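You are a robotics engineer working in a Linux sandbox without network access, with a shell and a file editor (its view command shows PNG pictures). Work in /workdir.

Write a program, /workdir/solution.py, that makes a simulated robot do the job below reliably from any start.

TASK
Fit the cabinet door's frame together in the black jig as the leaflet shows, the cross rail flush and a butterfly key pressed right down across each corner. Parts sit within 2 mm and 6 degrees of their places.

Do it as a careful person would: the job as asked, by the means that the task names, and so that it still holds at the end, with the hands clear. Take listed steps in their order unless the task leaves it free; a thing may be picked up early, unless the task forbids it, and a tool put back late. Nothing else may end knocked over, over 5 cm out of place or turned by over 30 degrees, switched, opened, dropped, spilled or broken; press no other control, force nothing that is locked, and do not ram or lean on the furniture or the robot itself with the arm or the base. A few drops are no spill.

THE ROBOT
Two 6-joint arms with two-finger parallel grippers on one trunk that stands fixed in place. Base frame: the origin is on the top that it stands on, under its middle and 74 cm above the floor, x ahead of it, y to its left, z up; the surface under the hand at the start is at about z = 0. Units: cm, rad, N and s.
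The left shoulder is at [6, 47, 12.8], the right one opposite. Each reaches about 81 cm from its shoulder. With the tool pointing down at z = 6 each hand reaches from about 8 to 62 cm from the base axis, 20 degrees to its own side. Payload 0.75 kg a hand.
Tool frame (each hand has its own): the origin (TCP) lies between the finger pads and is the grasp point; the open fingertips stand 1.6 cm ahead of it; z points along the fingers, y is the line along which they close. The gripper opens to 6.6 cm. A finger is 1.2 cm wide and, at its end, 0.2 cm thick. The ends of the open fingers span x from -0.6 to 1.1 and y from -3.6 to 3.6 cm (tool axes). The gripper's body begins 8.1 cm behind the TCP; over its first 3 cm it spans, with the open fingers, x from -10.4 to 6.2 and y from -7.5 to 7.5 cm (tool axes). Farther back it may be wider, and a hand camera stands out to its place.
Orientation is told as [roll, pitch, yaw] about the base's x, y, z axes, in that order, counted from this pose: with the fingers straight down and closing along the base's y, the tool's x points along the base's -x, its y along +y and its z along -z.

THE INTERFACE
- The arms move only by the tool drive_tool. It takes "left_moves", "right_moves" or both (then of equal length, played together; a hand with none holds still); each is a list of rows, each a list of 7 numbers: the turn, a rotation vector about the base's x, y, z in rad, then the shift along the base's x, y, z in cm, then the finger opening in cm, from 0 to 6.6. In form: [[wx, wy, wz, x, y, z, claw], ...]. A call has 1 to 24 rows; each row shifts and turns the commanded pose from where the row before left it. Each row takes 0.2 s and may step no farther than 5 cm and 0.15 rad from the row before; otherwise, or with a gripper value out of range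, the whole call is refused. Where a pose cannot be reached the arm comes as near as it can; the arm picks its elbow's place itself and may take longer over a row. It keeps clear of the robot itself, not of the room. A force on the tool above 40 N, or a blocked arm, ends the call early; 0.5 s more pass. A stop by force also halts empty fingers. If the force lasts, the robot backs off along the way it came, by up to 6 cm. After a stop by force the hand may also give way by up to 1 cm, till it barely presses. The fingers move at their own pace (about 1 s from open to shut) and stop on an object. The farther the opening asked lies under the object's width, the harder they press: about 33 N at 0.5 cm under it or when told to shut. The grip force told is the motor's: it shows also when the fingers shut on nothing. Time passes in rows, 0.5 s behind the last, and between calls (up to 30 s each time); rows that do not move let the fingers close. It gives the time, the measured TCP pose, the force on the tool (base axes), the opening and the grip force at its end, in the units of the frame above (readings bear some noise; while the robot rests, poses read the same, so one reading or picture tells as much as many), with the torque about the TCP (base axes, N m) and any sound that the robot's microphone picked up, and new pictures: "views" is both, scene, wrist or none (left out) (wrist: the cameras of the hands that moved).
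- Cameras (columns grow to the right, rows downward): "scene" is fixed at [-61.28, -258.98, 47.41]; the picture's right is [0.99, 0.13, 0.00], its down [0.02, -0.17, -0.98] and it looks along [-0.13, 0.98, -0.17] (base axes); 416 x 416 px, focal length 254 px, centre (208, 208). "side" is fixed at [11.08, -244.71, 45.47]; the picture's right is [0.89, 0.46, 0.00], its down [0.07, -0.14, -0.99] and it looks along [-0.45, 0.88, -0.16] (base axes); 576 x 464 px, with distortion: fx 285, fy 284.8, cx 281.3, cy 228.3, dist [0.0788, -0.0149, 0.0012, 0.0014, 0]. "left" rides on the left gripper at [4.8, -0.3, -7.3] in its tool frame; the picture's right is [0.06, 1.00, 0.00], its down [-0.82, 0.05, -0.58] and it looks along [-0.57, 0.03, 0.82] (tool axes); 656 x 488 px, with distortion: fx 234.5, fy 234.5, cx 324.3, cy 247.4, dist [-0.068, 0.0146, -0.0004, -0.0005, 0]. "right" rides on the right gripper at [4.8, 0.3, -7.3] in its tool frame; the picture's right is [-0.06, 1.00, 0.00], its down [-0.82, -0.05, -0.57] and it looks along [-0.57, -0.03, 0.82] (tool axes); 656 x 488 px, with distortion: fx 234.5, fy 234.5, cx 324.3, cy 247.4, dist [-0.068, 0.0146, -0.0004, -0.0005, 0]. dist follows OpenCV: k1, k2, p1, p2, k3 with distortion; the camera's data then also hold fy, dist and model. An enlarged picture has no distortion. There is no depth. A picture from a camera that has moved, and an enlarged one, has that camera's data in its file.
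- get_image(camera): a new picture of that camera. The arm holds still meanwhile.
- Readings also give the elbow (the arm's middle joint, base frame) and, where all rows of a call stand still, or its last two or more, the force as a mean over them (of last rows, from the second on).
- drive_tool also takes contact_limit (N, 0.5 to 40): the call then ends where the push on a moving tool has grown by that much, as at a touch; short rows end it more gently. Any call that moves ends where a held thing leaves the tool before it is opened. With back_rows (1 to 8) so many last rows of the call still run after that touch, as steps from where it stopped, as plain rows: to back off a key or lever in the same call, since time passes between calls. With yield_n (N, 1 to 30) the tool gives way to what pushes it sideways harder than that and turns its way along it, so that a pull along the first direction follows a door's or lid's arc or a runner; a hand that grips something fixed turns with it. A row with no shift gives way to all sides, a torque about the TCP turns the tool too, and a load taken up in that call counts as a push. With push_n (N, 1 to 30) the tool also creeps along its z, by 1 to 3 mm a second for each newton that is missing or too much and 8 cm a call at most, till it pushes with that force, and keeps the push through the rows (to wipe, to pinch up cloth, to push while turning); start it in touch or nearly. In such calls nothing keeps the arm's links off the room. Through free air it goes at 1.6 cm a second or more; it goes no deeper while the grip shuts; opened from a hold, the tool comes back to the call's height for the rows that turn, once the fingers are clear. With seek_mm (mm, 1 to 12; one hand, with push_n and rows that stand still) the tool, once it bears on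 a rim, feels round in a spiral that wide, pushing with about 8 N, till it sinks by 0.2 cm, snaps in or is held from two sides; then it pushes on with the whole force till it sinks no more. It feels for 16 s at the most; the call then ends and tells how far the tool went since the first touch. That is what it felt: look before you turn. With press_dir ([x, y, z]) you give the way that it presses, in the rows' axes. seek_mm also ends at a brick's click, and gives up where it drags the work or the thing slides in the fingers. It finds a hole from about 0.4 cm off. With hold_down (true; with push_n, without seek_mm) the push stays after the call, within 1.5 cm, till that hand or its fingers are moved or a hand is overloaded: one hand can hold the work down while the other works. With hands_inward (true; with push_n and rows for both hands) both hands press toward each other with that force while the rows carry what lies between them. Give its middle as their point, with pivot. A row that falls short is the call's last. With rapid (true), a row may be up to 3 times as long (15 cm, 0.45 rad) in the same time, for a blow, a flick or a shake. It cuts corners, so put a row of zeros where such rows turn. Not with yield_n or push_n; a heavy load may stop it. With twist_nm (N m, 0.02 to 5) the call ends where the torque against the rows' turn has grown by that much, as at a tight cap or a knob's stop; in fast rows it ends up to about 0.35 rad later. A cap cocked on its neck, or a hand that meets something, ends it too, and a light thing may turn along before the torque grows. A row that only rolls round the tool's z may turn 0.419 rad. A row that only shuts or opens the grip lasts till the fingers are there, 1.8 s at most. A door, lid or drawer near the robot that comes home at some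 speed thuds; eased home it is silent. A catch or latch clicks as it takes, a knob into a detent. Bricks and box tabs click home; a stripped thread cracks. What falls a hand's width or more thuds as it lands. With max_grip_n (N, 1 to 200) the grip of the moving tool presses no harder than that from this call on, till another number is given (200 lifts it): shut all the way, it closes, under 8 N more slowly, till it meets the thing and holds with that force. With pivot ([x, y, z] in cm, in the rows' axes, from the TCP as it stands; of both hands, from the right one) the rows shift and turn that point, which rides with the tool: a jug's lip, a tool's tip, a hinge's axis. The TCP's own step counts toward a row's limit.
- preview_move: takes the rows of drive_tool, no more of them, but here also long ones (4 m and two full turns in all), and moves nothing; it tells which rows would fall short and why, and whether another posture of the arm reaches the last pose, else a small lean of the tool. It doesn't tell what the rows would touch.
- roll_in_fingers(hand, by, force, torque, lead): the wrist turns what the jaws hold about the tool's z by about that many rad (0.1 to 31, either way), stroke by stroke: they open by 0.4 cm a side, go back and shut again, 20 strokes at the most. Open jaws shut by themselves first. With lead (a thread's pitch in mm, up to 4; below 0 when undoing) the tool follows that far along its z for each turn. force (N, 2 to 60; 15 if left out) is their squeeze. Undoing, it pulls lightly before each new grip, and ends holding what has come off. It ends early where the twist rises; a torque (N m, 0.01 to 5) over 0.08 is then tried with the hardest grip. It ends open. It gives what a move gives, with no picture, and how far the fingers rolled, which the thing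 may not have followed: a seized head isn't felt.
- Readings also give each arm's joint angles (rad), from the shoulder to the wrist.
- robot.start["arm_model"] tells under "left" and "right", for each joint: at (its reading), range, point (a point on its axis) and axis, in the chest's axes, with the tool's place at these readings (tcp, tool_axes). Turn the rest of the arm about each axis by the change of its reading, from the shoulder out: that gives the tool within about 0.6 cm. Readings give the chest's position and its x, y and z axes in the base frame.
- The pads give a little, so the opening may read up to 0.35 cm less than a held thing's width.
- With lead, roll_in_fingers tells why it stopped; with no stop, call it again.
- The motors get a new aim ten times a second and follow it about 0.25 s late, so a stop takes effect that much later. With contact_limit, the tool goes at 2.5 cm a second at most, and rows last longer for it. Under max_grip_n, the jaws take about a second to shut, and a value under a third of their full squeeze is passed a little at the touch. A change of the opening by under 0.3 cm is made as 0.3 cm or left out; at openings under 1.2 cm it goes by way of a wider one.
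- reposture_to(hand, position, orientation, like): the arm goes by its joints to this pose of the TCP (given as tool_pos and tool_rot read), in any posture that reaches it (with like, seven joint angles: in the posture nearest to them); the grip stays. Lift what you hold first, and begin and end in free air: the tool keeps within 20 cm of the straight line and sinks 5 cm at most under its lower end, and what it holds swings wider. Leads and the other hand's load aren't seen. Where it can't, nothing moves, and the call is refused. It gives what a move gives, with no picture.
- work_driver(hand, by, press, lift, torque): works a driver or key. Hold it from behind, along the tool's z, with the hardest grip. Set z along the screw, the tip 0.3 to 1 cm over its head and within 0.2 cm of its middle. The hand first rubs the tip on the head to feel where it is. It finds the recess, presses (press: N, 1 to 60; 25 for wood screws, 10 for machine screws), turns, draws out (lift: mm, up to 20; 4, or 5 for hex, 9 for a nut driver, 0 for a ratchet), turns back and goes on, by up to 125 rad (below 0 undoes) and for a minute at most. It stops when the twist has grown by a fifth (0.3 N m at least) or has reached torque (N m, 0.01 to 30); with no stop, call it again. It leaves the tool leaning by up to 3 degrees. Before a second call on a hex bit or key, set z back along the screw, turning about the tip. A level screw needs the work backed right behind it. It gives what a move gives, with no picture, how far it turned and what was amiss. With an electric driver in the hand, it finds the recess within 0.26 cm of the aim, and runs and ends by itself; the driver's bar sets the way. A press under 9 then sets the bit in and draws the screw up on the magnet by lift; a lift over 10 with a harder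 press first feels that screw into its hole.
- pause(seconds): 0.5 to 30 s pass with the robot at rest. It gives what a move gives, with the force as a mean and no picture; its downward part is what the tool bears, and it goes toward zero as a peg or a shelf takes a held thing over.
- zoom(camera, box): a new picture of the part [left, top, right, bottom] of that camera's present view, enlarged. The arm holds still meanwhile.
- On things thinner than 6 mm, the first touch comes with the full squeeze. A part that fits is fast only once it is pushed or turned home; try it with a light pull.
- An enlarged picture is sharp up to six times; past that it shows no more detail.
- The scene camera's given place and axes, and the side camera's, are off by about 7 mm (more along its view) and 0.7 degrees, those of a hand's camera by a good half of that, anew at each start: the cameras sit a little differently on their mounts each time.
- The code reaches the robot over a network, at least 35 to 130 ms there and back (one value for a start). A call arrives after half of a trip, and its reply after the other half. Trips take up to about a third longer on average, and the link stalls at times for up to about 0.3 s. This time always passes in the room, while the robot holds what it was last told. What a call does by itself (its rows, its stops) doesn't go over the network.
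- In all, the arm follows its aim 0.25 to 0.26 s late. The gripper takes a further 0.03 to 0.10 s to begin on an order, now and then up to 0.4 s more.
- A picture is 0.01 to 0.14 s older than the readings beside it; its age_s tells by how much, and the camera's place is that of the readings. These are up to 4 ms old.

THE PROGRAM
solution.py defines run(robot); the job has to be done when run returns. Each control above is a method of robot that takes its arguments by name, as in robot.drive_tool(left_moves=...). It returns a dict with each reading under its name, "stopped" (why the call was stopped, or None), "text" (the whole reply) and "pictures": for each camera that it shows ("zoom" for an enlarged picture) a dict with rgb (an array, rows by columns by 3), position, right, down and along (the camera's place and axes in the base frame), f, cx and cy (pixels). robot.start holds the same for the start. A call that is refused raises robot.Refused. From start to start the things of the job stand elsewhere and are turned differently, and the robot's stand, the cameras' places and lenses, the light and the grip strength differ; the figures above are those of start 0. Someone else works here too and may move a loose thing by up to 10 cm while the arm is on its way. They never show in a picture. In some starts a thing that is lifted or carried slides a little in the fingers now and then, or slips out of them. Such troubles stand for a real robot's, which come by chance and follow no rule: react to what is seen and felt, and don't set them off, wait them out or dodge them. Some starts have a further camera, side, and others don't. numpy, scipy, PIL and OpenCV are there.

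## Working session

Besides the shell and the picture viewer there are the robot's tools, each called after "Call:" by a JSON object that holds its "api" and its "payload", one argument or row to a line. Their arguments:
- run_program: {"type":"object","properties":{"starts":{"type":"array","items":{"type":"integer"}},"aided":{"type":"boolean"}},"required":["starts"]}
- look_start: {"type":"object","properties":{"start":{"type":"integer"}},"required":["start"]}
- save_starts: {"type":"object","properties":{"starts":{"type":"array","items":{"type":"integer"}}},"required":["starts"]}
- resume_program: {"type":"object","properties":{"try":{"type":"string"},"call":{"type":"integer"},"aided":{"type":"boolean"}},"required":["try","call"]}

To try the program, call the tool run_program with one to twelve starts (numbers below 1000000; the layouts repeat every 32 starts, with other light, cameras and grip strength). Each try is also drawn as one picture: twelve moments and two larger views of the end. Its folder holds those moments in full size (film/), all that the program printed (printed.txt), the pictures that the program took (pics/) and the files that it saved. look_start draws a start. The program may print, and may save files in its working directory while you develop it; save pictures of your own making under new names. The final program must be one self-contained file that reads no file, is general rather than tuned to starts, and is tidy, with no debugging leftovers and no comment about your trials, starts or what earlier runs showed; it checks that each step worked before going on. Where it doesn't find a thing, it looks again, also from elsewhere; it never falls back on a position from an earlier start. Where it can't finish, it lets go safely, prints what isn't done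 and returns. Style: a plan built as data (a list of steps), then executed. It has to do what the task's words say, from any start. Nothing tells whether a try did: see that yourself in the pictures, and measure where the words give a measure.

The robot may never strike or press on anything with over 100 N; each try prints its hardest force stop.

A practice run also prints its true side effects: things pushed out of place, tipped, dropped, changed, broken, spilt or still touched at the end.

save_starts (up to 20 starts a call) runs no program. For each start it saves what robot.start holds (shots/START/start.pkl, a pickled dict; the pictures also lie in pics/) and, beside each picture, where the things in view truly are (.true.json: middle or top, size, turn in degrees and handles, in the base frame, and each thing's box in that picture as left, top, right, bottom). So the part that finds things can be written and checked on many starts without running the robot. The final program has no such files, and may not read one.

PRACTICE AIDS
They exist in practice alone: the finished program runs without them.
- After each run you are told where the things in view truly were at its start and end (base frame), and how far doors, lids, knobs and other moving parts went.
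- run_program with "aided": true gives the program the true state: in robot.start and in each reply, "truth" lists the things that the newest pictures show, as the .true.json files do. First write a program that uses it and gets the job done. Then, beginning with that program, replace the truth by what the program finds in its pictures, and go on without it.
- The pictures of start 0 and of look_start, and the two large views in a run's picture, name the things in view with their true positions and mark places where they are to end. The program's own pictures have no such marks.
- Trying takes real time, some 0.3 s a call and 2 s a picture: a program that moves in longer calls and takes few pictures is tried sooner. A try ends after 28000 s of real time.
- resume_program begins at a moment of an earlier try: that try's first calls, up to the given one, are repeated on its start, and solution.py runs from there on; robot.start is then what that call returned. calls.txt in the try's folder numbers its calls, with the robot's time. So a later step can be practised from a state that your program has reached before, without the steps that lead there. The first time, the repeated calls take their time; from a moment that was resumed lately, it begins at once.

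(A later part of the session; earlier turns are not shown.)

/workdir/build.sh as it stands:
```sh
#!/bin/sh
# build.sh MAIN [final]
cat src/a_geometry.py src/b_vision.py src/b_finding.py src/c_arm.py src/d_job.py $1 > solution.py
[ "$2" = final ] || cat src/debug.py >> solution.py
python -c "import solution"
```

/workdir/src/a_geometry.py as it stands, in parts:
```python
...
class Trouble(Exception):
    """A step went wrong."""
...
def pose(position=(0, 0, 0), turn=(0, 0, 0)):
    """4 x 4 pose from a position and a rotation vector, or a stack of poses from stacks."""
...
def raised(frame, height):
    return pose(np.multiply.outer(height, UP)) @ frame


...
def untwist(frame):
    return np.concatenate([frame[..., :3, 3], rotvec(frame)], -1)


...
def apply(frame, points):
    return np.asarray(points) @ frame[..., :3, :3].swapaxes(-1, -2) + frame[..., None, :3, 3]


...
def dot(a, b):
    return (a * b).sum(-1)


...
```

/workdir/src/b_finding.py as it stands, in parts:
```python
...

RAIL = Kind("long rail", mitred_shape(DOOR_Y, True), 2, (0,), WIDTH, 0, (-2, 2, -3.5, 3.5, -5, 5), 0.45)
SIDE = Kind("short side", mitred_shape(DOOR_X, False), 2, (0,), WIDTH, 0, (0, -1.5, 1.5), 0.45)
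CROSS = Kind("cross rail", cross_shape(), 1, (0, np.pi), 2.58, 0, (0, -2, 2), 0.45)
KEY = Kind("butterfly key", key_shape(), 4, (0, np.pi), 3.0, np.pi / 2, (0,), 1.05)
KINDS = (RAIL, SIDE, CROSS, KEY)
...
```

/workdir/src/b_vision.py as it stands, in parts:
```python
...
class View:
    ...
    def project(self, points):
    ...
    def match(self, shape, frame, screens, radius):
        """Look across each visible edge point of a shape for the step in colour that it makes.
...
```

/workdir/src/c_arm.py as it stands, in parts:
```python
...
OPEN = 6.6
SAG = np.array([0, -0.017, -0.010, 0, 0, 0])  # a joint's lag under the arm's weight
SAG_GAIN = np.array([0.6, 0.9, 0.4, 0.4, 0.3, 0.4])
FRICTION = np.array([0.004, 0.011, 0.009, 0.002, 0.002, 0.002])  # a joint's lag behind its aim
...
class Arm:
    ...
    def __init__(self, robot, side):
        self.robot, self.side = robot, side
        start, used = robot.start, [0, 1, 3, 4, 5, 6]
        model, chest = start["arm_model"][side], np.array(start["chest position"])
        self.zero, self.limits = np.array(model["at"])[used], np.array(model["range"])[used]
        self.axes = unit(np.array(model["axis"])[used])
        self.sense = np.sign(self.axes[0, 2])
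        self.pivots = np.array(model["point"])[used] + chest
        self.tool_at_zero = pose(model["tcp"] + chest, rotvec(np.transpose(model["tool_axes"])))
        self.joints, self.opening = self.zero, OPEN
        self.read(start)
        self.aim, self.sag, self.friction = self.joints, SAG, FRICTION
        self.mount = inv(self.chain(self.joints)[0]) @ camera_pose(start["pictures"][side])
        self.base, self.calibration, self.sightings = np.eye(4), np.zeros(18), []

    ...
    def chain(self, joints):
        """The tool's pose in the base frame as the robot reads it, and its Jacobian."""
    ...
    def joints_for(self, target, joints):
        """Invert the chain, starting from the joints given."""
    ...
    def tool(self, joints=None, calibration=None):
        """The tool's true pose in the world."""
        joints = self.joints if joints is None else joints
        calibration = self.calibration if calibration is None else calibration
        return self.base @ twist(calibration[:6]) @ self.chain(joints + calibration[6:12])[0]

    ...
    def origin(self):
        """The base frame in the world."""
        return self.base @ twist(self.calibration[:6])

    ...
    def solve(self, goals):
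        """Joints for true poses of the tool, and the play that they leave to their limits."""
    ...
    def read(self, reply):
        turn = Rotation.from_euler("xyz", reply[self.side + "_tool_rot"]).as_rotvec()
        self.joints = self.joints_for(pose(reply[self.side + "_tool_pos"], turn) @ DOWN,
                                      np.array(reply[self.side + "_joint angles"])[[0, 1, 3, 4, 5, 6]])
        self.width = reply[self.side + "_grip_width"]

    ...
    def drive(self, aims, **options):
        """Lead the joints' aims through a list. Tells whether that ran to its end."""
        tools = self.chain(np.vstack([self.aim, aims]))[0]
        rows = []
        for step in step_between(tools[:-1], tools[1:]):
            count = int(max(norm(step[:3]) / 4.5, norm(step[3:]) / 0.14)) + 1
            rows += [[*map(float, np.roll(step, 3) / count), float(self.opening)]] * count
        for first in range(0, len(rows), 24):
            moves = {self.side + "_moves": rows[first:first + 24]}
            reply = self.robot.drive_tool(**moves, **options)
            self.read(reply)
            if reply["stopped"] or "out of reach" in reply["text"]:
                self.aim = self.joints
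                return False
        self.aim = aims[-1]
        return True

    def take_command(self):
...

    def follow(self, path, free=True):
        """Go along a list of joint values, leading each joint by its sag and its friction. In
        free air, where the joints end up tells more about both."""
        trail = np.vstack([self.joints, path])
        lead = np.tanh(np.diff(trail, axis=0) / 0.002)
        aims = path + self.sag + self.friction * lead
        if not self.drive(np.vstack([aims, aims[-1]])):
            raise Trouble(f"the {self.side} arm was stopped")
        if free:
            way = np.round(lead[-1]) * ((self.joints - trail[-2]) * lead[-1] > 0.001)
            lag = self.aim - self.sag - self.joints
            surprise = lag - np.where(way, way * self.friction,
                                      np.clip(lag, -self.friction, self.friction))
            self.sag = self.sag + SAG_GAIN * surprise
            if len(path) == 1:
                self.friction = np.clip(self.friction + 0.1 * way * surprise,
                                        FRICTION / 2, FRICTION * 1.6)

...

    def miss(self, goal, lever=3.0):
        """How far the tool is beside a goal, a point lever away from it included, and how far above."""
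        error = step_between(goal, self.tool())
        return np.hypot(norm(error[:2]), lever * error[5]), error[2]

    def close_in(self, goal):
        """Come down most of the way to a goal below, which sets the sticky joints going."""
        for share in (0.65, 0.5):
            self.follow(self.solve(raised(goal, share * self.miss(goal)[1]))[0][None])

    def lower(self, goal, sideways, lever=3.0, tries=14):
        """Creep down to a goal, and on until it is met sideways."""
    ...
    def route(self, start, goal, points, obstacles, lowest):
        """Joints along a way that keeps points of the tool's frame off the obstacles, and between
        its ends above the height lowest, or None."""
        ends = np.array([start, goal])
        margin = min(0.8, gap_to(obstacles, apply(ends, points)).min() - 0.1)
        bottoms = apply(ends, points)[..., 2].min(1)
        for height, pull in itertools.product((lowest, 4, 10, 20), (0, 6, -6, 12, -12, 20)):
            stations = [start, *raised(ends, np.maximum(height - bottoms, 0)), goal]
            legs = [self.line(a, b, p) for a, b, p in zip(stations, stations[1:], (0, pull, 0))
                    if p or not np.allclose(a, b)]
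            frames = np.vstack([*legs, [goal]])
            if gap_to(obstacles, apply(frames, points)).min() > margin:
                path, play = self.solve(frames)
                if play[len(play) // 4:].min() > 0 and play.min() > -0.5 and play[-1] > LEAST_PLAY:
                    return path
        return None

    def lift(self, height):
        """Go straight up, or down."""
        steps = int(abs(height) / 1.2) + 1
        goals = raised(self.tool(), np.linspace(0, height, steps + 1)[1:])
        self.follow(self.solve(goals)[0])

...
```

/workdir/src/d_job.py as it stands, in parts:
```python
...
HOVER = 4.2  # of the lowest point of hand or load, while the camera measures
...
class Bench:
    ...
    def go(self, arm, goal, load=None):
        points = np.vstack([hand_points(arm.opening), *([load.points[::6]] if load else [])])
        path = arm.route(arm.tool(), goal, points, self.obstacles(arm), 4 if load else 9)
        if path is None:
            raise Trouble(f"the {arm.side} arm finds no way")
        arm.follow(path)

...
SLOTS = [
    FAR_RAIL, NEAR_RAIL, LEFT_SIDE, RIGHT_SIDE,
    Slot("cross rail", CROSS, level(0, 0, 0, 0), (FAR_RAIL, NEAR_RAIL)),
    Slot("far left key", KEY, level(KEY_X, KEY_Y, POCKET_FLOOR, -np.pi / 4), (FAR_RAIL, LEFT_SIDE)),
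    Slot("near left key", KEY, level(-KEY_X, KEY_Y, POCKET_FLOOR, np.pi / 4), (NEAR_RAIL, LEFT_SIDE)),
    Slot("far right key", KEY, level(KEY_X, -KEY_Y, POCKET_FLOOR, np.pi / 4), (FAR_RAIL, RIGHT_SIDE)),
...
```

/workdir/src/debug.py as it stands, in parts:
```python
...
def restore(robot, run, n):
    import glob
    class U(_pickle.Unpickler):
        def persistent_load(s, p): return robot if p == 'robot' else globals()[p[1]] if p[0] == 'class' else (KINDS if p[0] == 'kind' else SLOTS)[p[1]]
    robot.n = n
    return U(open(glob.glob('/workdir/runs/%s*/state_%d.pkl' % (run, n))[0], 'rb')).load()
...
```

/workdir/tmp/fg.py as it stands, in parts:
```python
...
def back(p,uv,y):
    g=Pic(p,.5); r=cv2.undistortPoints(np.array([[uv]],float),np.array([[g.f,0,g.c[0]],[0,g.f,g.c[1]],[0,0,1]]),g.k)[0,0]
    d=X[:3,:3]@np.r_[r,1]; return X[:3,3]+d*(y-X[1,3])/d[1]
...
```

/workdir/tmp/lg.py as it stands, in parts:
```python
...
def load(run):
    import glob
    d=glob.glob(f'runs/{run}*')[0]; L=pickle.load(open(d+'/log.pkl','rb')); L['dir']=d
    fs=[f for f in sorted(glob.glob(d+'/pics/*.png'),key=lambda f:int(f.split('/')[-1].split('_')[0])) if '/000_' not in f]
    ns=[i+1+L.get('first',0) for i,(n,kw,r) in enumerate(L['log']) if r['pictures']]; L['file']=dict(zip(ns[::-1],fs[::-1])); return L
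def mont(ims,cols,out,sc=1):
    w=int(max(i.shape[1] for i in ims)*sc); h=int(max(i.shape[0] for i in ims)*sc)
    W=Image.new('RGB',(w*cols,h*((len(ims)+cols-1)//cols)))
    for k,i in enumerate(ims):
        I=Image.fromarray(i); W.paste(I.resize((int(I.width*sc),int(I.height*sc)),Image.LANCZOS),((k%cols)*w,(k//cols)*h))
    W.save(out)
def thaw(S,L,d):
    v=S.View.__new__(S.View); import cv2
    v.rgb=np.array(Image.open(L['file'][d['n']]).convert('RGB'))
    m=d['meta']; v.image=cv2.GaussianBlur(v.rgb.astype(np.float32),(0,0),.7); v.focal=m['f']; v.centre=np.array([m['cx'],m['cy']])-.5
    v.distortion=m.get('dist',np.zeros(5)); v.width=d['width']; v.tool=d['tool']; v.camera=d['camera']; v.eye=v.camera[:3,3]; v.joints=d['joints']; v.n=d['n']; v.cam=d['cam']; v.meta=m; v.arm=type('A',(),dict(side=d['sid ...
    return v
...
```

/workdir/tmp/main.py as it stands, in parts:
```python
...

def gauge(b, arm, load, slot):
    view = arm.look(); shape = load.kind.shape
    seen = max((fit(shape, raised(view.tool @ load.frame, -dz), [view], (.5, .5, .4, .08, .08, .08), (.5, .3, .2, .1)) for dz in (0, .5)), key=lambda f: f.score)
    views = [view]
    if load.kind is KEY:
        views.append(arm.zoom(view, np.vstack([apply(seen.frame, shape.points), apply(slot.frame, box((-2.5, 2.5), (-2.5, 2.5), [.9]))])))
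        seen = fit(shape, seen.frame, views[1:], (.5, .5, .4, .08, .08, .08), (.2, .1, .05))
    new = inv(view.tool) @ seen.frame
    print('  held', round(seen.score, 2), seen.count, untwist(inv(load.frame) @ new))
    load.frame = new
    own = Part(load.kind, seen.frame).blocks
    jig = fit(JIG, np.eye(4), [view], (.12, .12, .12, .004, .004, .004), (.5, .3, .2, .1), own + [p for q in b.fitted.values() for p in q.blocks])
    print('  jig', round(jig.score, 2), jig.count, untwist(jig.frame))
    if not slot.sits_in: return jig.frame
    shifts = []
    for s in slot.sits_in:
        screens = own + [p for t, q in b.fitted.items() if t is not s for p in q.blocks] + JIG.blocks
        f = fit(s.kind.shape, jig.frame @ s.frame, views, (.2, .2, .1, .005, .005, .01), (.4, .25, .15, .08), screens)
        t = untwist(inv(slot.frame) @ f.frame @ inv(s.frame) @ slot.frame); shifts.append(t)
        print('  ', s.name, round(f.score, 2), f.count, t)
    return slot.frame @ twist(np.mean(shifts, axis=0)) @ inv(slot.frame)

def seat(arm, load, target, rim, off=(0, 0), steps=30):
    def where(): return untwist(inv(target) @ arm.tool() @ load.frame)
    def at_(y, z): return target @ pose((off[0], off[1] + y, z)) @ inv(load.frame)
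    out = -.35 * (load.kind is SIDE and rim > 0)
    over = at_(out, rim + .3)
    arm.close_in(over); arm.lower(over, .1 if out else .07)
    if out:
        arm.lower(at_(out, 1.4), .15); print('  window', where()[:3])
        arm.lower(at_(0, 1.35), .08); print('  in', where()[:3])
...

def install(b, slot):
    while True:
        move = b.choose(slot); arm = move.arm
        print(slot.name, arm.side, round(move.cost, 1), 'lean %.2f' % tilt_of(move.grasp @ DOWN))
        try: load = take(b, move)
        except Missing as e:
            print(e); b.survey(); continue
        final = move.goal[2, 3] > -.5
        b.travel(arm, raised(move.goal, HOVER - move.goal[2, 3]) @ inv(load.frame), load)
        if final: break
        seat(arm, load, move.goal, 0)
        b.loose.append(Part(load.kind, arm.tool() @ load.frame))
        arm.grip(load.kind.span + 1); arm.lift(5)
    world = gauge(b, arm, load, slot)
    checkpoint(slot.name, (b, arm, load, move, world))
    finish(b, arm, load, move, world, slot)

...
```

Call:
{"api": "resume_program", "payload": {
  "try": "027_start0",
  "call": 319,
  "aided": true
}}

```text
start 0: the program ran to its end; ended at 538 s after 58 calls; force stops 0; side effects: door cross is still touched; picture: runs/028_start0/film.png
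truly, at the start (base frame, cm): long maple rail middle [34.6, 17.5, 0.9], turned 175.0 degrees; long maple rail middle [37.6, 25.2, 0.9], turned 1.0 degrees; short maple side middle [28.0, -26.0, 0.9], turned -5.0 degrees; short maple side middle [39.4, -33.7, 0.9], turned 172.0 degrees; walnut cross rail middle [28.7, 37.5, 0.9], turned 178.0 degrees; walnut butterfly key middle [25.3, -38.2, 1.0], turned 110.0 degrees; walnut butterfly key middle [22.2, -44.6, 1.0], turned 51.0 degrees; walnut butterfly key middle [35.6, -47.4, 1.0], turned 120.0 degrees; walnut butterfly key middle [43.2, -39.6, 1.0], turned 5.0 degrees; cabinet door leaflet middle [62.0, -3.3, 13.3], turned -89.0 degrees
truly, at the end (base frame, cm): long maple rail middle [28.5, -4.9, 2.4], turned -90.0 degrees; long maple rail middle [43.5, -5.1, 2.4], turned 90.0 degrees; short maple side middle [36.0, -16.0, 2.4], turned 0.0 degrees; short maple side middle [36.1, 6.0, 2.4], turned -180.0 degrees; walnut cross rail middle [36.0, -5.1, 6.6], turned 179.0 degrees; walnut butterfly key middle [25.3, -38.2, 1.0], turned 110.0 degrees; walnut butterfly key middle [22.2, -44.6, 1.0], turned 51.0 degrees; walnut butterfly key middle [35.6, -47.4, 1.0], turned 120.0 degrees; walnut butterfly key middle [43.2, -39.6, 1.0], turned 5.0 degrees; cabinet door leaflet middle [62.0, -3.3, 13.3], turned -89.0 degrees; maple guide bar middle [29.5, -87.0, 0.9], turned 0.0 degrees
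(0, 0) 2 [ 0.002 -0.13   1.84 ] -> [-0.072  0.134 -0.005  0.016  0.018 -0.007] dt 5.3 None ["left joints allow a turn about the tool's z of: [4.189, -1.745]"]
  held 0.82 124 [ 0.101 -0.029  0.04  -0.017 -0.021  0.005]
  jig 0.93 60 [0.002 0.011 0.017 0.001 0.    0.001]
   far rail 1.0 9 [ 0.005  0.014  0.018  0.001 -0.     0.   ]
   near rail 1.0 111 [-0.013 -0.054  0.022 -0.     0.    -0.003]
(0.2, 0) 2 [ 0.156 -0.056  2.209] -> [ 0.083  0.125  0.113  0.021  0.016 -0.005] dt 5.3 None ["left joints allow a turn about the tool's z of: [4.189, -1.745]"]
  held 0.93 126 [-0.133 -0.026 -0.124 -0.015 -0.013  0.003]
  jig 0.97 61 [-0.01  -0.006  0.022  0.001  0.     0.   ]
   far rail 1.0 6 [ 0.019 -0.006  0.033  0.001  0.     0.   ]
   near rail 1.0 122 [-0.023 -0.083  0.035  0.001  0.    -0.003]
(0, 0.2) 2 [-0.011  0.171  2.165] -> [-0.074  0.61   0.836  0.036  0.017 -0.002] dt 5.3 None ["left joints allow a turn about the tool's z of: [4.189, -1.745]"]
  held 0.9 126 [ 0.01  -0.006 -0.013 -0.005 -0.011 -0.002]
  jig 0.98 60 [-0.016 -0.01   0.027  0.001 -0.     0.001]
   far rail 1.0 5 [-0.013 -0.01   0.028  0.001 -0.     0.001]
   near rail 1.0 119 [-0.059 -0.059  0.036  0.    -0.    -0.   ]
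(-0.2, -0.2) 1 [-0.156 -0.241  2.189] -> [-0.245  0.16   1.224  0.029  0.014  0.008] dt 5.4 None ["left joints allow a turn about the tool's z of: [4.189, -1.745]"]
  held 0.69 127 [ 0.074 -0.027 -0.202  0.01  -0.003  0.007]
  jig 0.95 57 [-0.002  0.023  0.029  0.001  0.    -0.   ]
   far rail 0.75 8 [0.014 0.021 0.036 0.001 0.    0.   ]
   near rail 1.0 110 [-0.056  0.154  0.049  0.     0.     0.   ]
(0.2, 0.2) 4 [0.231 0.196 1.662] -> [-0.038  0.679  0.623  0.033  0.025  0.001] dt 5.3 None ["left joints allow a turn about the tool's z of: [4.189, -1.745]"]
  held 0.9 125 [-0.055  0.018  0.174 -0.017 -0.02  -0.007]
  jig 0.95 58 [-0.001  0.03   0.025  0.001 -0.     0.   ]
   far rail 1.0 5 [ 0.023  0.037  0.035  0.001 -0.    -0.001]
   near rail 1.0 113 [-0.052  0.154  0.048  0.     0.     0.   ]
calls 377 real 54 s, cpu 1 s
```

```bash
cd /workdir && cat > tmp/jl.py <<'E'
"""jl.py RUN a b: joint lag list (needs a checkpoint at call a)"""
import sys; sys.path[:0]=['tmp']
from lg import *; import solution as S
L=load(sys.argv[1]); a,b=int(sys.argv[2]),int(sys.argv[3])
class R: pass
st=S.restore(R(),sys.argv[1] if len(sys.argv)<5 else sys.argv[4],a); B,arm,ld,move,world=st
print('sag',arm.sag*1000,'fr',arm.friction*1000,'q',arm.joints)
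T=world@move.goal; cmd=arm.chain(arm.aim)[0]; aim=arm.aim
for i,(n,kw,r) in enumerate(L['log']):
    k=i+1+L.get('first',0)
    if a<k<=b and n=='drive_tool':
        for m in kw[arm.side+'_moves']:
            cmd=cmd.copy(); cmd[:3,:3]=S.pose(turn=m[:3])[:3,:3]@cmd[:3,:3]; cmd[:3,3]+=m[3:6]
        aim=arm.joints_for(cmd,aim); arm.read(r)
        at=S.untwist(S.inv(T)@arm.tool()@ld.frame); am=S.untwist(S.inv(T)@arm.tool(aim-arm.sag)@ld.frame)
        print(k,'at',(at[:3]*10).round(1),(at[3:]*1000).round(),'aim',(am[:3]*10).round(1),'lag',((aim-arm.sag-arm.joints)*1000).round().astype(int),'F',np.round(r[arm.side+'_contact_force'],0))
E
python tmp/jl.py 027 319 353
```

```text
sag [  0.788  -3.831 -16.098  -1.63    4.446  -0.827] fr [ 4.106 11.294  8.019  2.682  1.984  3.2  ] q [ 1.096  0.951  0.567 -0.08   1.607  1.173]
320 at [ 1.  -2.3 13.4] [-23.  -8.  -2.] aim [ 1.8  0.6 33.6] lag [  3 -35   1   0   4   3] F [  9. -17.  -1.]
321 at [ 0.7 -0.2 16.2] [-3. -2. -0.] aim [-1.2  1.4 36.4] lag [ -3 -36   5   2  -1   3] F [ 10. -19.  -1.]
322 at [ 0.6 -0.2 15.4] [-1. -2. -1.] aim [-1.6  1.6 34. ] lag [ -2 -33   4   0  -3   5] F [ 4. -9. -1.]
323 at [ 0.5  0.2 15.7] [ 2.  1. -3.] aim [-2.   1.8 31.6] lag [ -2 -29   5   0  -6   7] F [ 2. -7. -1.]
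324 at [ 0.8 -1.2 11.5] [ 2. -3.  2.] aim [ 0.7  1.6 29.8] lag [ -1 -25 -13   8  12  -1] F [ 2. -3. -4.]
325 at [ 0.9  0.  11.6] [ 14. -12.   7.] aim [ 1.8  3.6 27. ] lag [  3 -23  -6   2   4   0] F [  6. -13.  -0.]
326 at [ 0.9 -1.2  9.5] [ 14. -19.   8.] aim [ 4.   3.5 24.9] lag [  6 -22  -9   5   8   1] F [-1.  4. -4.]
327 at [ 0.9 -0.9  9.7] [ 15. -20.   8.] aim [ 5.   5.5 22.5] lag [  7 -21  -3  12  -5   3] F [-2. 10. -3.]
328 at [0.8 1.3 9.5] [ 26. -23.  11.] aim [ 6.2  7.4 22.5] lag [  8 -23   2  13  -4   1] F [ 2.  1. -2.]
329 at [0.9 1.3 8.4] [ 28. -26.  12.] aim [ 7.2  5.5 22. ] lag [  9 -23  -2  11  10  -1] F [ 10. -17.   0.]
330 at [0.9 1.2 8.4] [ 28. -26.  12.] aim [ 8.1  3.5 20.5] lag [  9 -22  -1  11  17  -2] F [  9. -16.   1.]
331 at [0.9 1.1 8.3] [ 28. -27.   9.] aim [ 9.1  1.5 20.2] lag [  9 -21  -2  10  28   0] F [ 10. -17.  -1.]
332 at [-0.3  1.5 10. ] [13.  4. -5.] aim [-3.2  2.3 23.6] lag [ -2 -20  -3  -6   3   9] F [  5. -11.  -0.]
333 at [-0.4 -0.2 10.7] [ 3. 10. -3.] aim [-4.5  0.5 25.6] lag [ -4 -22  -5  -6   2   5] F [-4.  8. -3.]
334 at [-1.2  0.3 14.9] [ 5. 13. -1.] aim [-6.7  1.  27. ] lag [ -4 -22   6 -12 -12   6] F [-8. 13. -2.]
335 at [-1.   0.4 13.5] [-0. 23. -8.] aim [-8.3 -0.6 29.5] lag [ -8 -21  -8 -10   5   5] F [  5. -12.   0.]
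336 at [-1.  -1.2 14.1] [-13.  32. -11.] aim [-10.   -2.   30.9] lag [-12 -22 -10  -6   2   4] F [-3.  4. -3.]
337 at [ 0.8  1.2 14.9] [11.  5.  1.] aim [-2.4  2.7 29.1] lag [ -4 -21  -5   1   1   0] F [-3.  6. -2.]
338 at [ 0.5  1.  14.4] [9. 5. 1.] aim [-1.8  1.2 29.8] lag [ -4 -24  -5   1   8  -1] F [  6. -13.  -0.]
339 at [ 0.4 -0.6 12.9] [ 2.  6. -0.] aim [-2.3 -0.9 29.3] lag [ -4 -23  -9   0  15  -2] F [  7. -14.  -0.]
340 at [ 0.7 -4.3 13.1] [-13.   4.   3.] aim [-3.2 -2.9 28.1] lag [ -3 -21  -7  -4   3  -1] F [-3.  4. -4.]
341 at [ 0.9 -3.8 13.8] [-10.   1.   5.] aim [-1.  -0.5 27.7] lag [ -3 -21  -5   6  -3  -2] F [-5.  9. -3.]
342 at [ 0.8 -1.2 13.5] [ 2. -1.  3.] aim [-0.7  1.6 28.3] lag [ -1 -23  -4   3  -1   0] F [ 2. -2. -2.]
343 at [ 0.9  0.1 15.9] [10. -4.  7.] aim [-0.   3.8 27.9] lag [ -1 -22   4   5 -12  -1] F [-5.  9. -3.]
344 at [ 1.2  2.4 17.6] [21. -7.  7.] aim [ 1.4  5.5 29.6] lag [  0 -22   4   7  -7  -2] F [ 2. -1. -1.]
345 at [-0.8  2.2 16.6] [20.  4.  4.] aim [-2.6  3.6 32.6] lag [ -1 -22  -8  -3   8  -1] F [  6. -12.  -1.]
346 at [-2.4 -1.3 16.8] [ 5. 11.  5.] aim [-3.6  1.6 32. ] lag [  0 -21  -9   1   3  -1] F [-2.  5. -3.]
347 at [-1.3 -1.1 17.5] [4. 6. 6.] aim [-2.5  0.8 31.9] lag [ -1 -24   0   0   0  -1] F [ 5. -9.  0.]
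348 at [-0.  -0.8 16.9] [6. 1. 5.] aim [-0.3  0.9 31.9] lag [ -1 -22  -8   4   9  -3] F [  5. -10.  -1.]
349 at [ 0.9 -0.8 16.6] [ 9. -8.  7.] aim [ 1.9  0.8 30.6] lag [  1 -21  -6   4  11  -3] F [ 3. -5. -0.]
350 at [ 1.4 -2.2 16.4] [  6. -13.  10.] aim [ 4.1  0.6 29.7] lag [  3 -20  -7  10  10  -5] F [ 3. -3. -0.]
351 at [-2.6 -2.7 17.7] [1. 5. 6.] aim [-2.5  0.5 31.4] lag [  3 -23   0  -1  -3   2] F [-1.  3. -2.]
352 at [-2.1 -3.6 35.7] [-1.  3.  7.] aim [-4.2  0.6 60. ] lag [  0 -29 -22   1   9  -5] F [ 1. -2. -6.]
353 at [-1.1 -1.2 38.1] [-7. -2. -4.] aim [-1.5  1.7 53.7] lag [  1 -20 -12   2   5   4] F [-2.  8. -3.]
```

```bash
cd /workdir && cat > tmp/jl2.py <<'E'
"""all drive calls of a resumed run: raw lag of j2, j3 with direction"""
import sys; sys.path[:0]=['tmp']
from lg import *; import solution as S
L=load(sys.argv[1]); a=int(sys.argv[2])
class R: pass
st=S.restore(R(),sys.argv[3],a); B=st[0] if isinstance(st,tuple) else st
D={'left':[],'right':[]}
for arm in B.arms: arm.cmd=arm.chain(arm.aim)[0]
for i,(n,kw,r) in enumerate(L['log']):
    k=i+1+L.get('first',0)
    if n!='drive_tool': continue
    arm=B.arms['right_moves' in kw]; q0=arm.joints; aims=[arm.aim]
    for m in kw[arm.side+'_moves']:
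        c=arm.cmd.copy(); c[:3,:3]=S.pose(turn=m[:3])[:3,:3]@c[:3,:3]; c[:3,3]+=m[3:6]; arm.cmd=c
        aims.append(arm.joints_for(c,aims[-1]))
    arm.aim=aims[-1]; arm.read(r); T,J=arm.chain(arm.joints)
    w=np.r_[r[arm.side+'_contact_force'],np.array(r[arm.side+'_torque'])*100]
    tau=J.T@w/100
    D[arm.side].append((k,len(aims)-1,arm.joints,arm.aim-arm.joints,arm.joints-q0,aims[-1]-aims[max(0,len(aims)-4)],tau,J[2],r[arm.side+'_grip_width'],T[2,3]))
pickle.dump(D,open('tmp/lag.pkl','wb'))
for d in D['left']:
    if 290<=d[0]<=324 or d[0]<=90: print(d[0],'n%2d'%d[1],'r %.0f z %.1f'%(-d[7][1],d[9]),'lag',(d[3][1:3]*1e3).round(),'moved',(d[4][1:3]*1e3).round(),'last',(d[5][1:3]*1e3).round(),'tau',d[6][1:3].round(2),'w',d[8])
for sd in D:
    lag=np.array([d[3] for d in D[sd]]); tau=np.array([d[6] for d in D[sd]]); n=np.array([d[1] for d in D[sd]])
    m=(n[1:]==2)&(n[:-1]==2)
    dl,dt=np.diff(lag,axis=0)[m],np.diff(tau,axis=0)[m]
    print(sd,'K',[(np.round(dl[:,j]@dt[:,j]/(dl[:,j]@dl[:,j]),1),np.round(np.corrcoef(dl[:,j],dt[:,j])[0,1],2)) for j in range(6)])
E
python tmp/jl2.py 027 67 024 | sed 's/np.float64//g'
```

```text
69 n24 r 40 z 11.2 lag [-6. -2.] moved [669. -99.] last [49. 19.] tau [-1.22 -0.81] w 5.41
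70 n 4 r 40 z 7.9 lag [-12. -10.] moved [35. 60.] last [ 4. 11.] tau [-0.36  0.62] w 5.41
72 n 2 r 40 z 6.5 lag [-5. -5.] moved [21. 18.] last [27. 22.] tau [-1.3 -0.8] w 5.41
73 n 2 r 40 z 5.4 lag [-4. -7.] moved [14. 16.] last [15. 14.] tau [-1.37 -0.86] w 5.41
74 n 2 r 40 z 5.0 lag [-4. -4.] moved [7. 3.] last [7. 6.] tau [-1.57 -1.16] w 5.41
75 n 2 r 41 z 4.5 lag [-3. -6.] moved [5. 7.] last [6. 5.] tau [-1.01 -0.56] w 5.41
76 n 2 r 41 z 4.4 lag [-2. -8.] moved [1. 3.] last [2. 1.] tau [-1.25 -0.94] w 5.41
78 n 2 r 41 z 3.9 lag [-6. -3.] moved [12.  1.] last [8. 6.] tau [-1.23 -0.54] w 5.41
79 n 2 r 41 z 3.3 lag [-7. -1.] moved [9. 3.] last [8. 5.] tau [-1.36 -1.19] w 5.41
80 n 2 r 40 z 2.9 lag [-5. -4.] moved [6. 8.] last [8. 5.] tau [-1.4  -0.98] w 5.41
81 n 2 r 41 z 2.3 lag [-10.  -7.] moved [9. 6.] last [4. 2.] tau [-1.17 -1.56] w 5.41
82 n 2 r 40 z 2.3 lag [-10. -10.] moved [0. 3.] last [0. 0.] tau [-1.82 -2.27] w 3.93
83 n 6 r 40 z 7.8 lag [-32. -20.] moved [-78. -71.] last [-30. -32.] tau [2.61 1.2 ] w 3.93
84 n21 r 61 z 8.1 lag [-10. -26.] moved [ 475. -873.] last [ 15. -42.] tau [3.   4.67] w 3.93
86 n 2 r 61 z 6.3 lag [-45.  -4.] moved [-40. 151.] last [-76. 173.] tau [-0.19 -3.8 ] w 3.93
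87 n 2 r 61 z 5.8 lag [-39. -14.] moved [-13.  42.] last [-6. 32.] tau [-0.01 -3.48] w 3.93
88 n 2 r 61 z 5.7 lag [-35. -11.] moved [-1.  7.] last [3. 9.] tau [-0.33 -3.08] w 3.93
89 n 2 r 61 z 5.7 lag [-32.  -5.] moved [0. 2.] last [3. 8.] tau [-0.71 -2.91] w 3.93
90 n 2 r 61 z 5.3 lag [-29. -11.] moved [ 0. 13.] last [3. 7.] tau [-0.41 -2.57] w 3.93
304 n21 r 23 z 7.5 lag [ -5. -15.] moved [-93. 945.] last [17. 19.] tau [-0.2  -0.04] w 4.03
306 n 2 r 23 z 6.2 lag [-4. -7.] moved [31. 25.] last [32. 33.] tau [-0.57 -0.88] w 4.03
307 n 2 r 23 z 5.1 lag [ 2. -9.] moved [27. 24.] last [33. 22.] tau [-0.91 -1.29] w 4.03
308 n 2 r 23 z 4.6 lag [-2. -5.] moved [18.  6.] last [14.  9.] tau [-0.74 -0.95] w 4.03
309 n 2 r 23 z 4.1 lag [-1. -6.] moved [14.  9.] last [15.  9.] tau [-0.88 -1.18] w 4.03
310 n 2 r 23 z 3.9 lag [-6. -3.] moved [10.  1.] last [6. 3.] tau [-0.8  -1.04] w 4.03
312 n 2 r 22 z 3.4 lag [  1. -10.] moved [ 9. 15.] last [15.  8.] tau [-0.79 -0.98] w 4.03
313 n 2 r 23 z 2.9 lag [-6. -4.] moved [23.  2.] last [16.  8.] tau [-0.92 -0.96] w 4.03
314 n 2 r 23 z 2.4 lag [-2. -5.] moved [12.  9.] last [16.  8.] tau [-0.66 -0.81] w 4.03
315 n 2 r 23 z 2.1 lag [ -2. -10.] moved [11.  9.] last [11.  5.] tau [-1.08 -1.36] w 4.03
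316 n 2 r 22 z 2.0 lag [-5. -8.] moved [ 3. -1.] last [-0.  0.] tau [-0.36  0.65] w 2.48
317 n 6 r 22 z 7.9 lag [-10. -25.] moved [-174. -101.] last [-57. -46.] tau [0.96 1.13] w 2.48
318 n22 r 58 z 7.1 lag [-16. -16.] moved [ 1342. -1922.] last [  62. -132.] tau [2.06 3.96] w 2.48
320 n 2 r 58 z 5.0 lag [-38. -15.] moved [-32. 135.] last [-55. 135.] tau [-0.81 -3.69] w 2.48
321 n 2 r 58 z 5.3 lag [-40. -11.] moved [-18.  26.] last [-20.  30.] tau [-0.98 -4.26] w 2.48
322 n 2 r 58 z 5.2 lag [-37. -12.] moved [-2.  7.] last [1. 6.] tau [ 0.17 -1.58] w 2.48
323 n 2 r 58 z 5.2 lag [-33. -11.] moved [-3.  5.] last [1. 6.] tau [ 0.28 -1.04] w 2.48
324 n 2 r 58 z 4.8 lag [-29. -29.] moved [-4. 21.] last [0. 3.] tau [1.63 0.15] w 2.48
left K [((-78.3), (-0.39)), ((-53.0), (-0.09)), ((73.8), (0.16)), ((-23.4), (-0.6)), ((-132.0), (-0.54)), ((-2.3), (-0.08))]
right K [((-28.4), (-0.05)), ((-201.3), (-0.43)), ((139.2), (0.45)), ((-13.5), (-0.28)), ((-69.4), (-0.3)), ((-11.9), (-0.41))]
```

```bash
cd /workdir && python - <<'E'
s=open('src/c_arm.py').read()
old=s[s.index("    def follow(self, path, free=True):"):s.index("    def miss(self, goal")]
new='''    def follow(self, path):
        """Go through free air along a list of joint values, leading each joint by its sag and its
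        friction. Where the joints end up tells more about the sag."""
        trail = np.vstack([self.joints, path])
        lead = np.tanh(np.diff(trail, axis=0) / 0.002)
        burden = np.ones(path.shape)
        burden[:, 1] = abs(self.chain(path)[1][:, 2, 1]) / REACH
        aims = path + burden * (self.sag + FRICTION * lead)
        self.drive([*aims, aims[-1]])
        way = np.round(lead[-1]) * ((self.joints - trail[-2]) * lead[-1] > 0.001)
        lag = (self.aim - self.joints) / burden[-1] - self.sag
        self.sag += SAG_GAIN * (lag - np.where(way, way * FRICTION, np.clip(lag, -FRICTION, FRICTION)))

    def creep(self, shift, sink, turn=0.0, wiggle=None):
        """A small step of the aim: down, and sideways by the wrist alone, which hardly sticks.
        A wiggle takes it from there to either side and back."""
        jacobian = self.chain(self.joints + self.calibration[6:12])[1]

        def by_wrist(shift, turn):
            wanted = (*np.dot(shift, self.origin[:2, :2]), turn)
            return np.r_[0, 0, 0, np.linalg.solve(jacobian[[0, 1, 5], 3:], wanted)]

        aim = self.aim + by_wrist(shift, turn)
        aim += np.linalg.solve(jacobian, (0, 0, -sink - jacobian[2] @ (aim - self.aim), 0, 0, 0))
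        if wiggle is None:
            self.drive([aim, aim])
        else:
            swings = (0.5, 1, 1, 0.5, 0, -0.5, -1, -1, -0.5, 0, 0)
            self.drive(aim + np.outer(swings, by_wrist(wiggle[:2], wiggle[2])))

'''
s=s.replace(old,new)
s=s.replace('''        """Lead the joints' aims through a list. Tells whether that ran to its end."""''','''        """Lead the joints' aims through a list."""''')
s=s.replace('''                self.aim = self.joints
                return False
        self.aim = aims[-1]
        return True
''','''                self.aim = self.joints
                raise Trouble(f"the {self.side} arm was stopped ({reply['stopped']})")
        self.aim = aims[-1]
''')
s=s.replace("self.aim, self.sag, self.friction = self.joints, SAG, FRICTION","self.aim, self.sag = self.joints, SAG.copy()")
s=s.replace("SAG = np.array([0, -0.017, -0.010, 0, 0, 0])  # a joint's lag under the arm's weight","REACH = 45  # at which the shoulder's sag and friction are given; they grow with it\nSAG = np.array([0, -0.018, -0.013, 0, 0, 0])  # a joint's lag under the arm's weight")
s=s.replace("frames = np.vstack([*legs, [goal]])","frames = np.vstack(legs or [[goal]])")
open('src/c_arm.py','w').write(s)
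s=open('src/b_finding.py').read()
s=s.replace("(-2, 2, -3.5, 3.5, -5, 5), 0.45)","(-1.3, 1.3, -3, 3, -5, 5), 0.35)").replace("(0, -1.5, 1.5), 0.45)","(0, -1.5, 1.5), 0.35)").replace("2.58, 0, (0, -2, 2), 0.45)","2.58, 0, (0, -1.5, 1.5), 0.35)").replace("np.pi / 2, (0,), 1.05)","np.pi / 2, (0,), 0.95)")
open('src/b_finding.py','w').write(s)
s=open('tmp/main0.py').read()
old=s[s.index("def seat("):s.index("def install(")]
new='''APPROACH = {RAIL: ((0, 1.35),), SIDE: ((-.35, 2.15), (-.35, 1.5), (0, 1.35)), CROSS: ((0, 2.15),), KEY: ((0, 1.55),)}
def seat(arm, load, target, rim, off=(0, 0), steps=24):
    kind = load.kind
    def where(): return untwist(inv(target) @ arm.tool() @ load.frame)
    stations = [target @ pose((off[0], off[1] + y, z)) @ inv(load.frame) for y, z in APPROACH[kind]]
    n0 = arm.robot.n
    arm.close_in(stations[0]); z1 = where()[2]
    for st in stations: arm.lower(st, .07 if st is stations[-1] else .15)
    rim = APPROACH[kind][-1][1] - .35
    home = .65 if kind is KEY else .25
    pushed, lead, stalls, trace, n1 = 0, np.zeros(2), 0, [], arm.robot.n
    for step in range(steps):
        at = where(); trace.append('%.1f,%.1f,%.1f%s' % (*at[:3] * 10, '*' * (pushed > .4)))
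        if at[2] < home and (pushed > .3 or kind is KEY): break
        shift = np.clip(lead + .5 * (off - at[:2]), -.4, .4) - lead if at[2] > rim - .3 else -.5 * lead
        sink, wiggle = .25, None
        if pushed > .4:
            angle = (kind in (RAIL, SIDE)) * np.pi / 2 + stalls * 1.2
            wiggle = np.r_[target[:2, :2] @ (np.cos(angle), np.sin(angle)) * min(.25 + .03 * stalls, .6), 0]
            sink, stalls = .1 * (pushed < 1.2), stalls + 1
        arm.creep(target[:2, :2] @ shift, sink, 0, wiggle)
        moved = where() - at
        pushed, lead = max(0, pushed + sink + moved[2]), lead + shift
    print('  seat z1 %.1f' % z1, n1 - n0, len(trace), ' '.join(trace[-12:]), (at[3:] * 1000).round())
    return where()[2] < home

'''
s=s.replace(old,new)
s=s.replace("def gauge(b, arm, load, slot):\n","def gauge(b, arm, load, slot):\n    print = globals().get('gprint', __builtins__['print'] if isinstance(__builtins__, dict) else __builtins__.print)\n")
open('tmp/main0.py','w').write(s)
E
cat tmp/main0.py - > tmp/main.py <<'E'
def gprint(*a): pass
def run(robot):
    b, arm, load, move, world = restore(robot, '027', 319)
    slot = SLOTS[4]; arm.sag[1] = -.021
    for off in ((0, 0), (.15, 0), (0, .15), (-.15, -.15), (.15, -.15), (-.15, 0), (0, 0)):
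        print(off, seat(arm, load, world @ move.goal, 0, np.array(off)))
        arm.lift(3)
        b.go(arm, raised(move.goal, HOVER - move.goal[2, 3]) @ inv(load.frame))
        world = gauge(b, arm, load, slot)
E
./build.sh tmp/main.py
```

```text
(no output)
```

Call:
{"api": "resume_program", "payload": {
  "try": "027_start0",
  "call": 319,
  "aided": true
}}

```text
start 0: the program ran to its end; ended at 465 s after 11 calls; force stops 0; side effects: door cross is still touched; door cross does not stay where it was left; picture: runs/029_start0/film.png
truly, at the start (base frame, cm): long maple rail middle [34.6, 17.5, 0.9], turned 175.0 degrees; long maple rail middle [37.6, 25.2, 0.9], turned 1.0 degrees; short maple side middle [28.0, -26.0, 0.9], turned -5.0 degrees; short maple side middle [39.4, -33.7, 0.9], turned 172.0 degrees; walnut cross rail middle [28.7, 37.5, 0.9], turned 178.0 degrees; walnut butterfly key middle [25.3, -38.2, 1.0], turned 110.0 degrees; walnut butterfly key middle [22.2, -44.6, 1.0], turned 51.0 degrees; walnut butterfly key middle [35.6, -47.4, 1.0], turned 120.0 degrees; walnut butterfly key middle [43.2, -39.6, 1.0], turned 5.0 degrees; cabinet door leaflet middle [62.0, -3.3, 13.3], turned -89.0 degrees
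truly, at the end (base frame, cm): long maple rail middle [28.5, -5.0, 2.4], turned -90.0 degrees; long maple rail middle [43.5, -5.0, 2.4], turned 90.0 degrees; short maple side middle [36.0, -16.0, 2.4], turned 0.0 degrees; short maple side middle [36.1, 6.0, 2.4], turned -180.0 degrees; walnut cross rail middle [36.0, -5.0, 4.2], turned 180.0 degrees; walnut butterfly key middle [25.3, -38.2, 1.0], turned 110.0 degrees; walnut butterfly key middle [22.2, -44.6, 1.0], turned 51.0 degrees; walnut butterfly key middle [35.6, -47.4, 1.0], turned 120.0 degrees; walnut butterfly key middle [43.2, -39.6, 1.0], turned 5.0 degrees; cabinet door leaflet middle [62.0, -3.3, 13.3], turned -89.0 degrees; maple guide bar middle [29.5, -87.0, 0.9], turned 0.0 degrees
Traceback (most recent call last):
  File "solution.py", line 1150, in run
    try: _run(rec)
         ~~~~^^^^^
  File "solution.py", line 1109, in run
    print(off, seat(arm, load, world @ move.goal, 0, np.array(off)))
               ~~~~^^^^^^^^^^^^^^^^^^^^^^^^^^^^^^^^^^^^^^^^^^^^^^^^
  File "solution.py", line 1063, in seat
    at = where(); trace.append('%.1f,%.1f,%.1f%s' % (*at[:3] * 10, '*' * (pushed > .4)))
                                                                   ~~~~^~~~~~~~~~~~~~~
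TypeError: can't multiply sequence by non-int of type 'numpy.bool'
calls 330 real 5 s, cpu 0 s
```

```bash
cd /workdir && sed -i "s/'\*' \* (pushed > .4)/'*' * int(pushed > .4)/" tmp/main0.py tmp/main.py && ./build.sh tmp/main.py
```

```text
(no output)
```

Call:
{"api": "resume_program", "payload": {
  "try": "027_start0",
  "call": 319,
  "aided": true
}}

```text
start 0: the program ran to its end; ended at 761 s after 178 calls; force stops 0; side effects: door cross is still touched; picture: runs/030_start0/film.png
truly, at the start (base frame, cm): long maple rail middle [34.6, 17.5, 0.9], turned 175.0 degrees; long maple rail middle [37.6, 25.2, 0.9], turned 1.0 degrees; short maple side middle [28.0, -26.0, 0.9], turned -5.0 degrees; short maple side middle [39.4, -33.7, 0.9], turned 172.0 degrees; walnut cross rail middle [28.7, 37.5, 0.9], turned 178.0 degrees; walnut butterfly key middle [25.3, -38.2, 1.0], turned 110.0 degrees; walnut butterfly key middle [22.2, -44.6, 1.0], turned 51.0 degrees; walnut butterfly key middle [35.6, -47.4, 1.0], turned 120.0 degrees; walnut butterfly key middle [43.2, -39.6, 1.0], turned 5.0 degrees; cabinet door leaflet middle [62.0, -3.3, 13.3], turned -89.0 degrees
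truly, at the end (base frame, cm): long maple rail middle [28.5, -5.1, 2.4], turned -90.0 degrees; long maple rail middle [43.5, -4.9, 2.4], turned 90.0 degrees; short maple side middle [36.1, -16.0, 2.4], turned 0.0 degrees; short maple side middle [36.0, 6.0, 2.4], turned -180.0 degrees; walnut cross rail middle [36.1, -4.9, 6.3], turned -180.0 degrees; walnut butterfly key middle [25.3, -38.2, 1.0], turned 110.0 degrees; walnut butterfly key middle [22.2, -44.6, 1.0], turned 51.0 degrees; walnut butterfly key middle [35.6, -47.4, 1.0], turned 120.0 degrees; walnut butterfly key middle [43.2, -39.6, 1.0], turned 5.0 degrees; cabinet door leaflet middle [62.0, -3.3, 13.3], turned -89.0 degrees; maple guide bar middle [29.5, -87.0, 0.9], turned 0.0 degrees
  seat z1 2.2 7 11 0.2,0.1,20.9 -0.3,1.0,19.6 -0.4,0.4,16.8 -0.5,0.3,14.1 -0.3,0.1,11.3 -0.3,0.2,11.1 -0.4,1.0,10.5* -0.5,1.2,7.3 -0.5,0.1,3.6 -0.5,1.0,2.5 -0.5,1.0,2.3* [3. 5. 0.]
(0, 0) True
  seat z1 3.0 6 18 1.1,-1.4,12.3 0.7,0.7,12.3* 1.2,0.8,9.9* 0.9,1.2,8.9* 0.9,3.9,8.9* 0.8,3.6,9.2* 0.8,1.7,8.7* 0.6,1.5,8.8* 0.9,2.1,8.3* 0.4,1.2,6.7* 1.1,0.8,4.0* 1.1,0.3,2.2* [14.  6.  3.]
(0.15, 0) True
  seat z1 2.5 5 24 0.9,2.6,11.3* 1.2,3.1,10.3* 0.8,4.0,8.9* 0.6,4.1,9.1* 0.4,5.6,8.9* 0.6,4.2,9.0* 0.6,3.6,8.4* 0.4,4.3,8.3* 0.6,6.9,9.0* 0.8,7.5,8.8* 0.1,4.8,8.3* 0.5,1.0,5.9* [9. 8. 1.]
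(0, 0.15) False
  seat z1 3.2 7 13 -1.6,-2.1,20.1 -2.2,-0.5,18.4 -2.4,-0.3,16.2 -1.7,-1.5,16.3* -0.5,-1.7,14.6* 0.8,-0.1,11.6 0.8,0.5,9.6* 1.1,-1.0,5.3 0.7,-0.6,3.6 0.7,-0.5,3.4 0.9,-0.3,2.6* 0.7,0.2,2.0* [ 1. -8.  2.]
(-0.15, -0.15) True
  seat z1 2.8 5 11 1.5,-2.2,20.7 1.3,-1.0,18.7 1.0,-1.3,16.6 1.2,-1.7,14.1 0.9,-0.7,13.8 1.0,-0.7,11.2 1.0,-0.5,9.7* 0.9,-1.7,5.5 1.1,-1.4,4.7 1.3,-1.0,2.4 1.1,-0.9,0.9 [ 3.  1. -1.]
(0.15, -0.15) True
  seat z1 2.9 3 24 -2.3,2.7,11.3* -2.5,2.7,11.1* -2.4,2.8,10.9* -2.6,3.0,10.4* -2.6,2.9,10.5* -2.7,3.1,10.8* -2.7,2.8,10.5* -2.4,2.1,10.1* -2.4,2.3,9.7* -2.7,3.0,9.9* -2.8,3.8,9.8* -2.5,3.4,9.4* [13. 18. -4.]
(-0.15, 0) False
  seat z1 2.9 9 19 1.2,0.2,11.7* 2.3,0.8,11.8* 2.3,1.7,10.0* 2.4,1.8,8.7* 1.7,0.5,7.9* 1.5,-0.3,7.3* 1.2,0.8,6.7* 1.3,1.3,5.7* 1.8,0.6,4.3* 1.4,0.4,3.9* 1.8,0.1,3.1* 1.4,1.0,2.1* [13. -6.  0.]
(0, 0) True
calls 497 real 199 s, cpu 2 s
```

```bash
cd /workdir && cat > tmp/z6.py <<'E'
import sys; sys.path[:0]=['tmp']
from lg import *; import solution as S, cv2
L=load(sys.argv[1]); name=sys.argv[2]; sh=getattr(S,name).shape
ims=[]; F={}
for n in L['notes']:
    if n[0]=='fit' and n[1]==name:
        k=n[3][0]['n']
        if k not in F or n[8]>F[k][8]: F[k]=n
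for k,n in F.items():
        d=n[3][0]; v=thaw(S,L,d)
        im=cv2.resize((255*(v.rgb/255.)**.7).astype(np.uint8),None,fx=3,fy=3,interpolation=cv2.INTER_CUBIC)
        fr=n[7]
        p,a,found,st,px=v.match(sh,fr,(),.1); P=S.apply(fr,p)
        for u,f,s in zip(v.project(P),found,st): cv2.circle(im,tuple(np.round((u*3+1)*16).astype(int)),24,(0,255,0) if abs(f)<.035 and s>.05 else (255,0,0),-1,cv2.LINE_AA,4)
        print(k,round(n[8],2),S.untwist(S.inv(d['tool'])@fr@S.DOWN))
        ims.append(im[50:1080,800:1180])
mont(ims[:5],5,'tmp/a.png',1)
E
python tmp/z6.py 030 CROSS
```

```text
339 0.82 [-1.54   0.087  2.412 -0.294 -0.04  -3.116]
365 0.8 [-1.475  0.165  2.33  -0.281 -0.12  -3.111]
397 0.76 [-1.481  0.184  2.271 -0.302 -0.131 -3.108]
419 0.81 [-1.538  0.176  2.304 -0.283 -0.128 -3.116]
437 0.75 [-1.475  0.2    2.25  -0.283 -0.151 -3.113]
467 0.7 [-1.491  0.2    2.014 -0.24  -0.152 -3.106]
497 0.79 [-1.56   0.217  1.947 -0.203 -0.156 -3.117]
```

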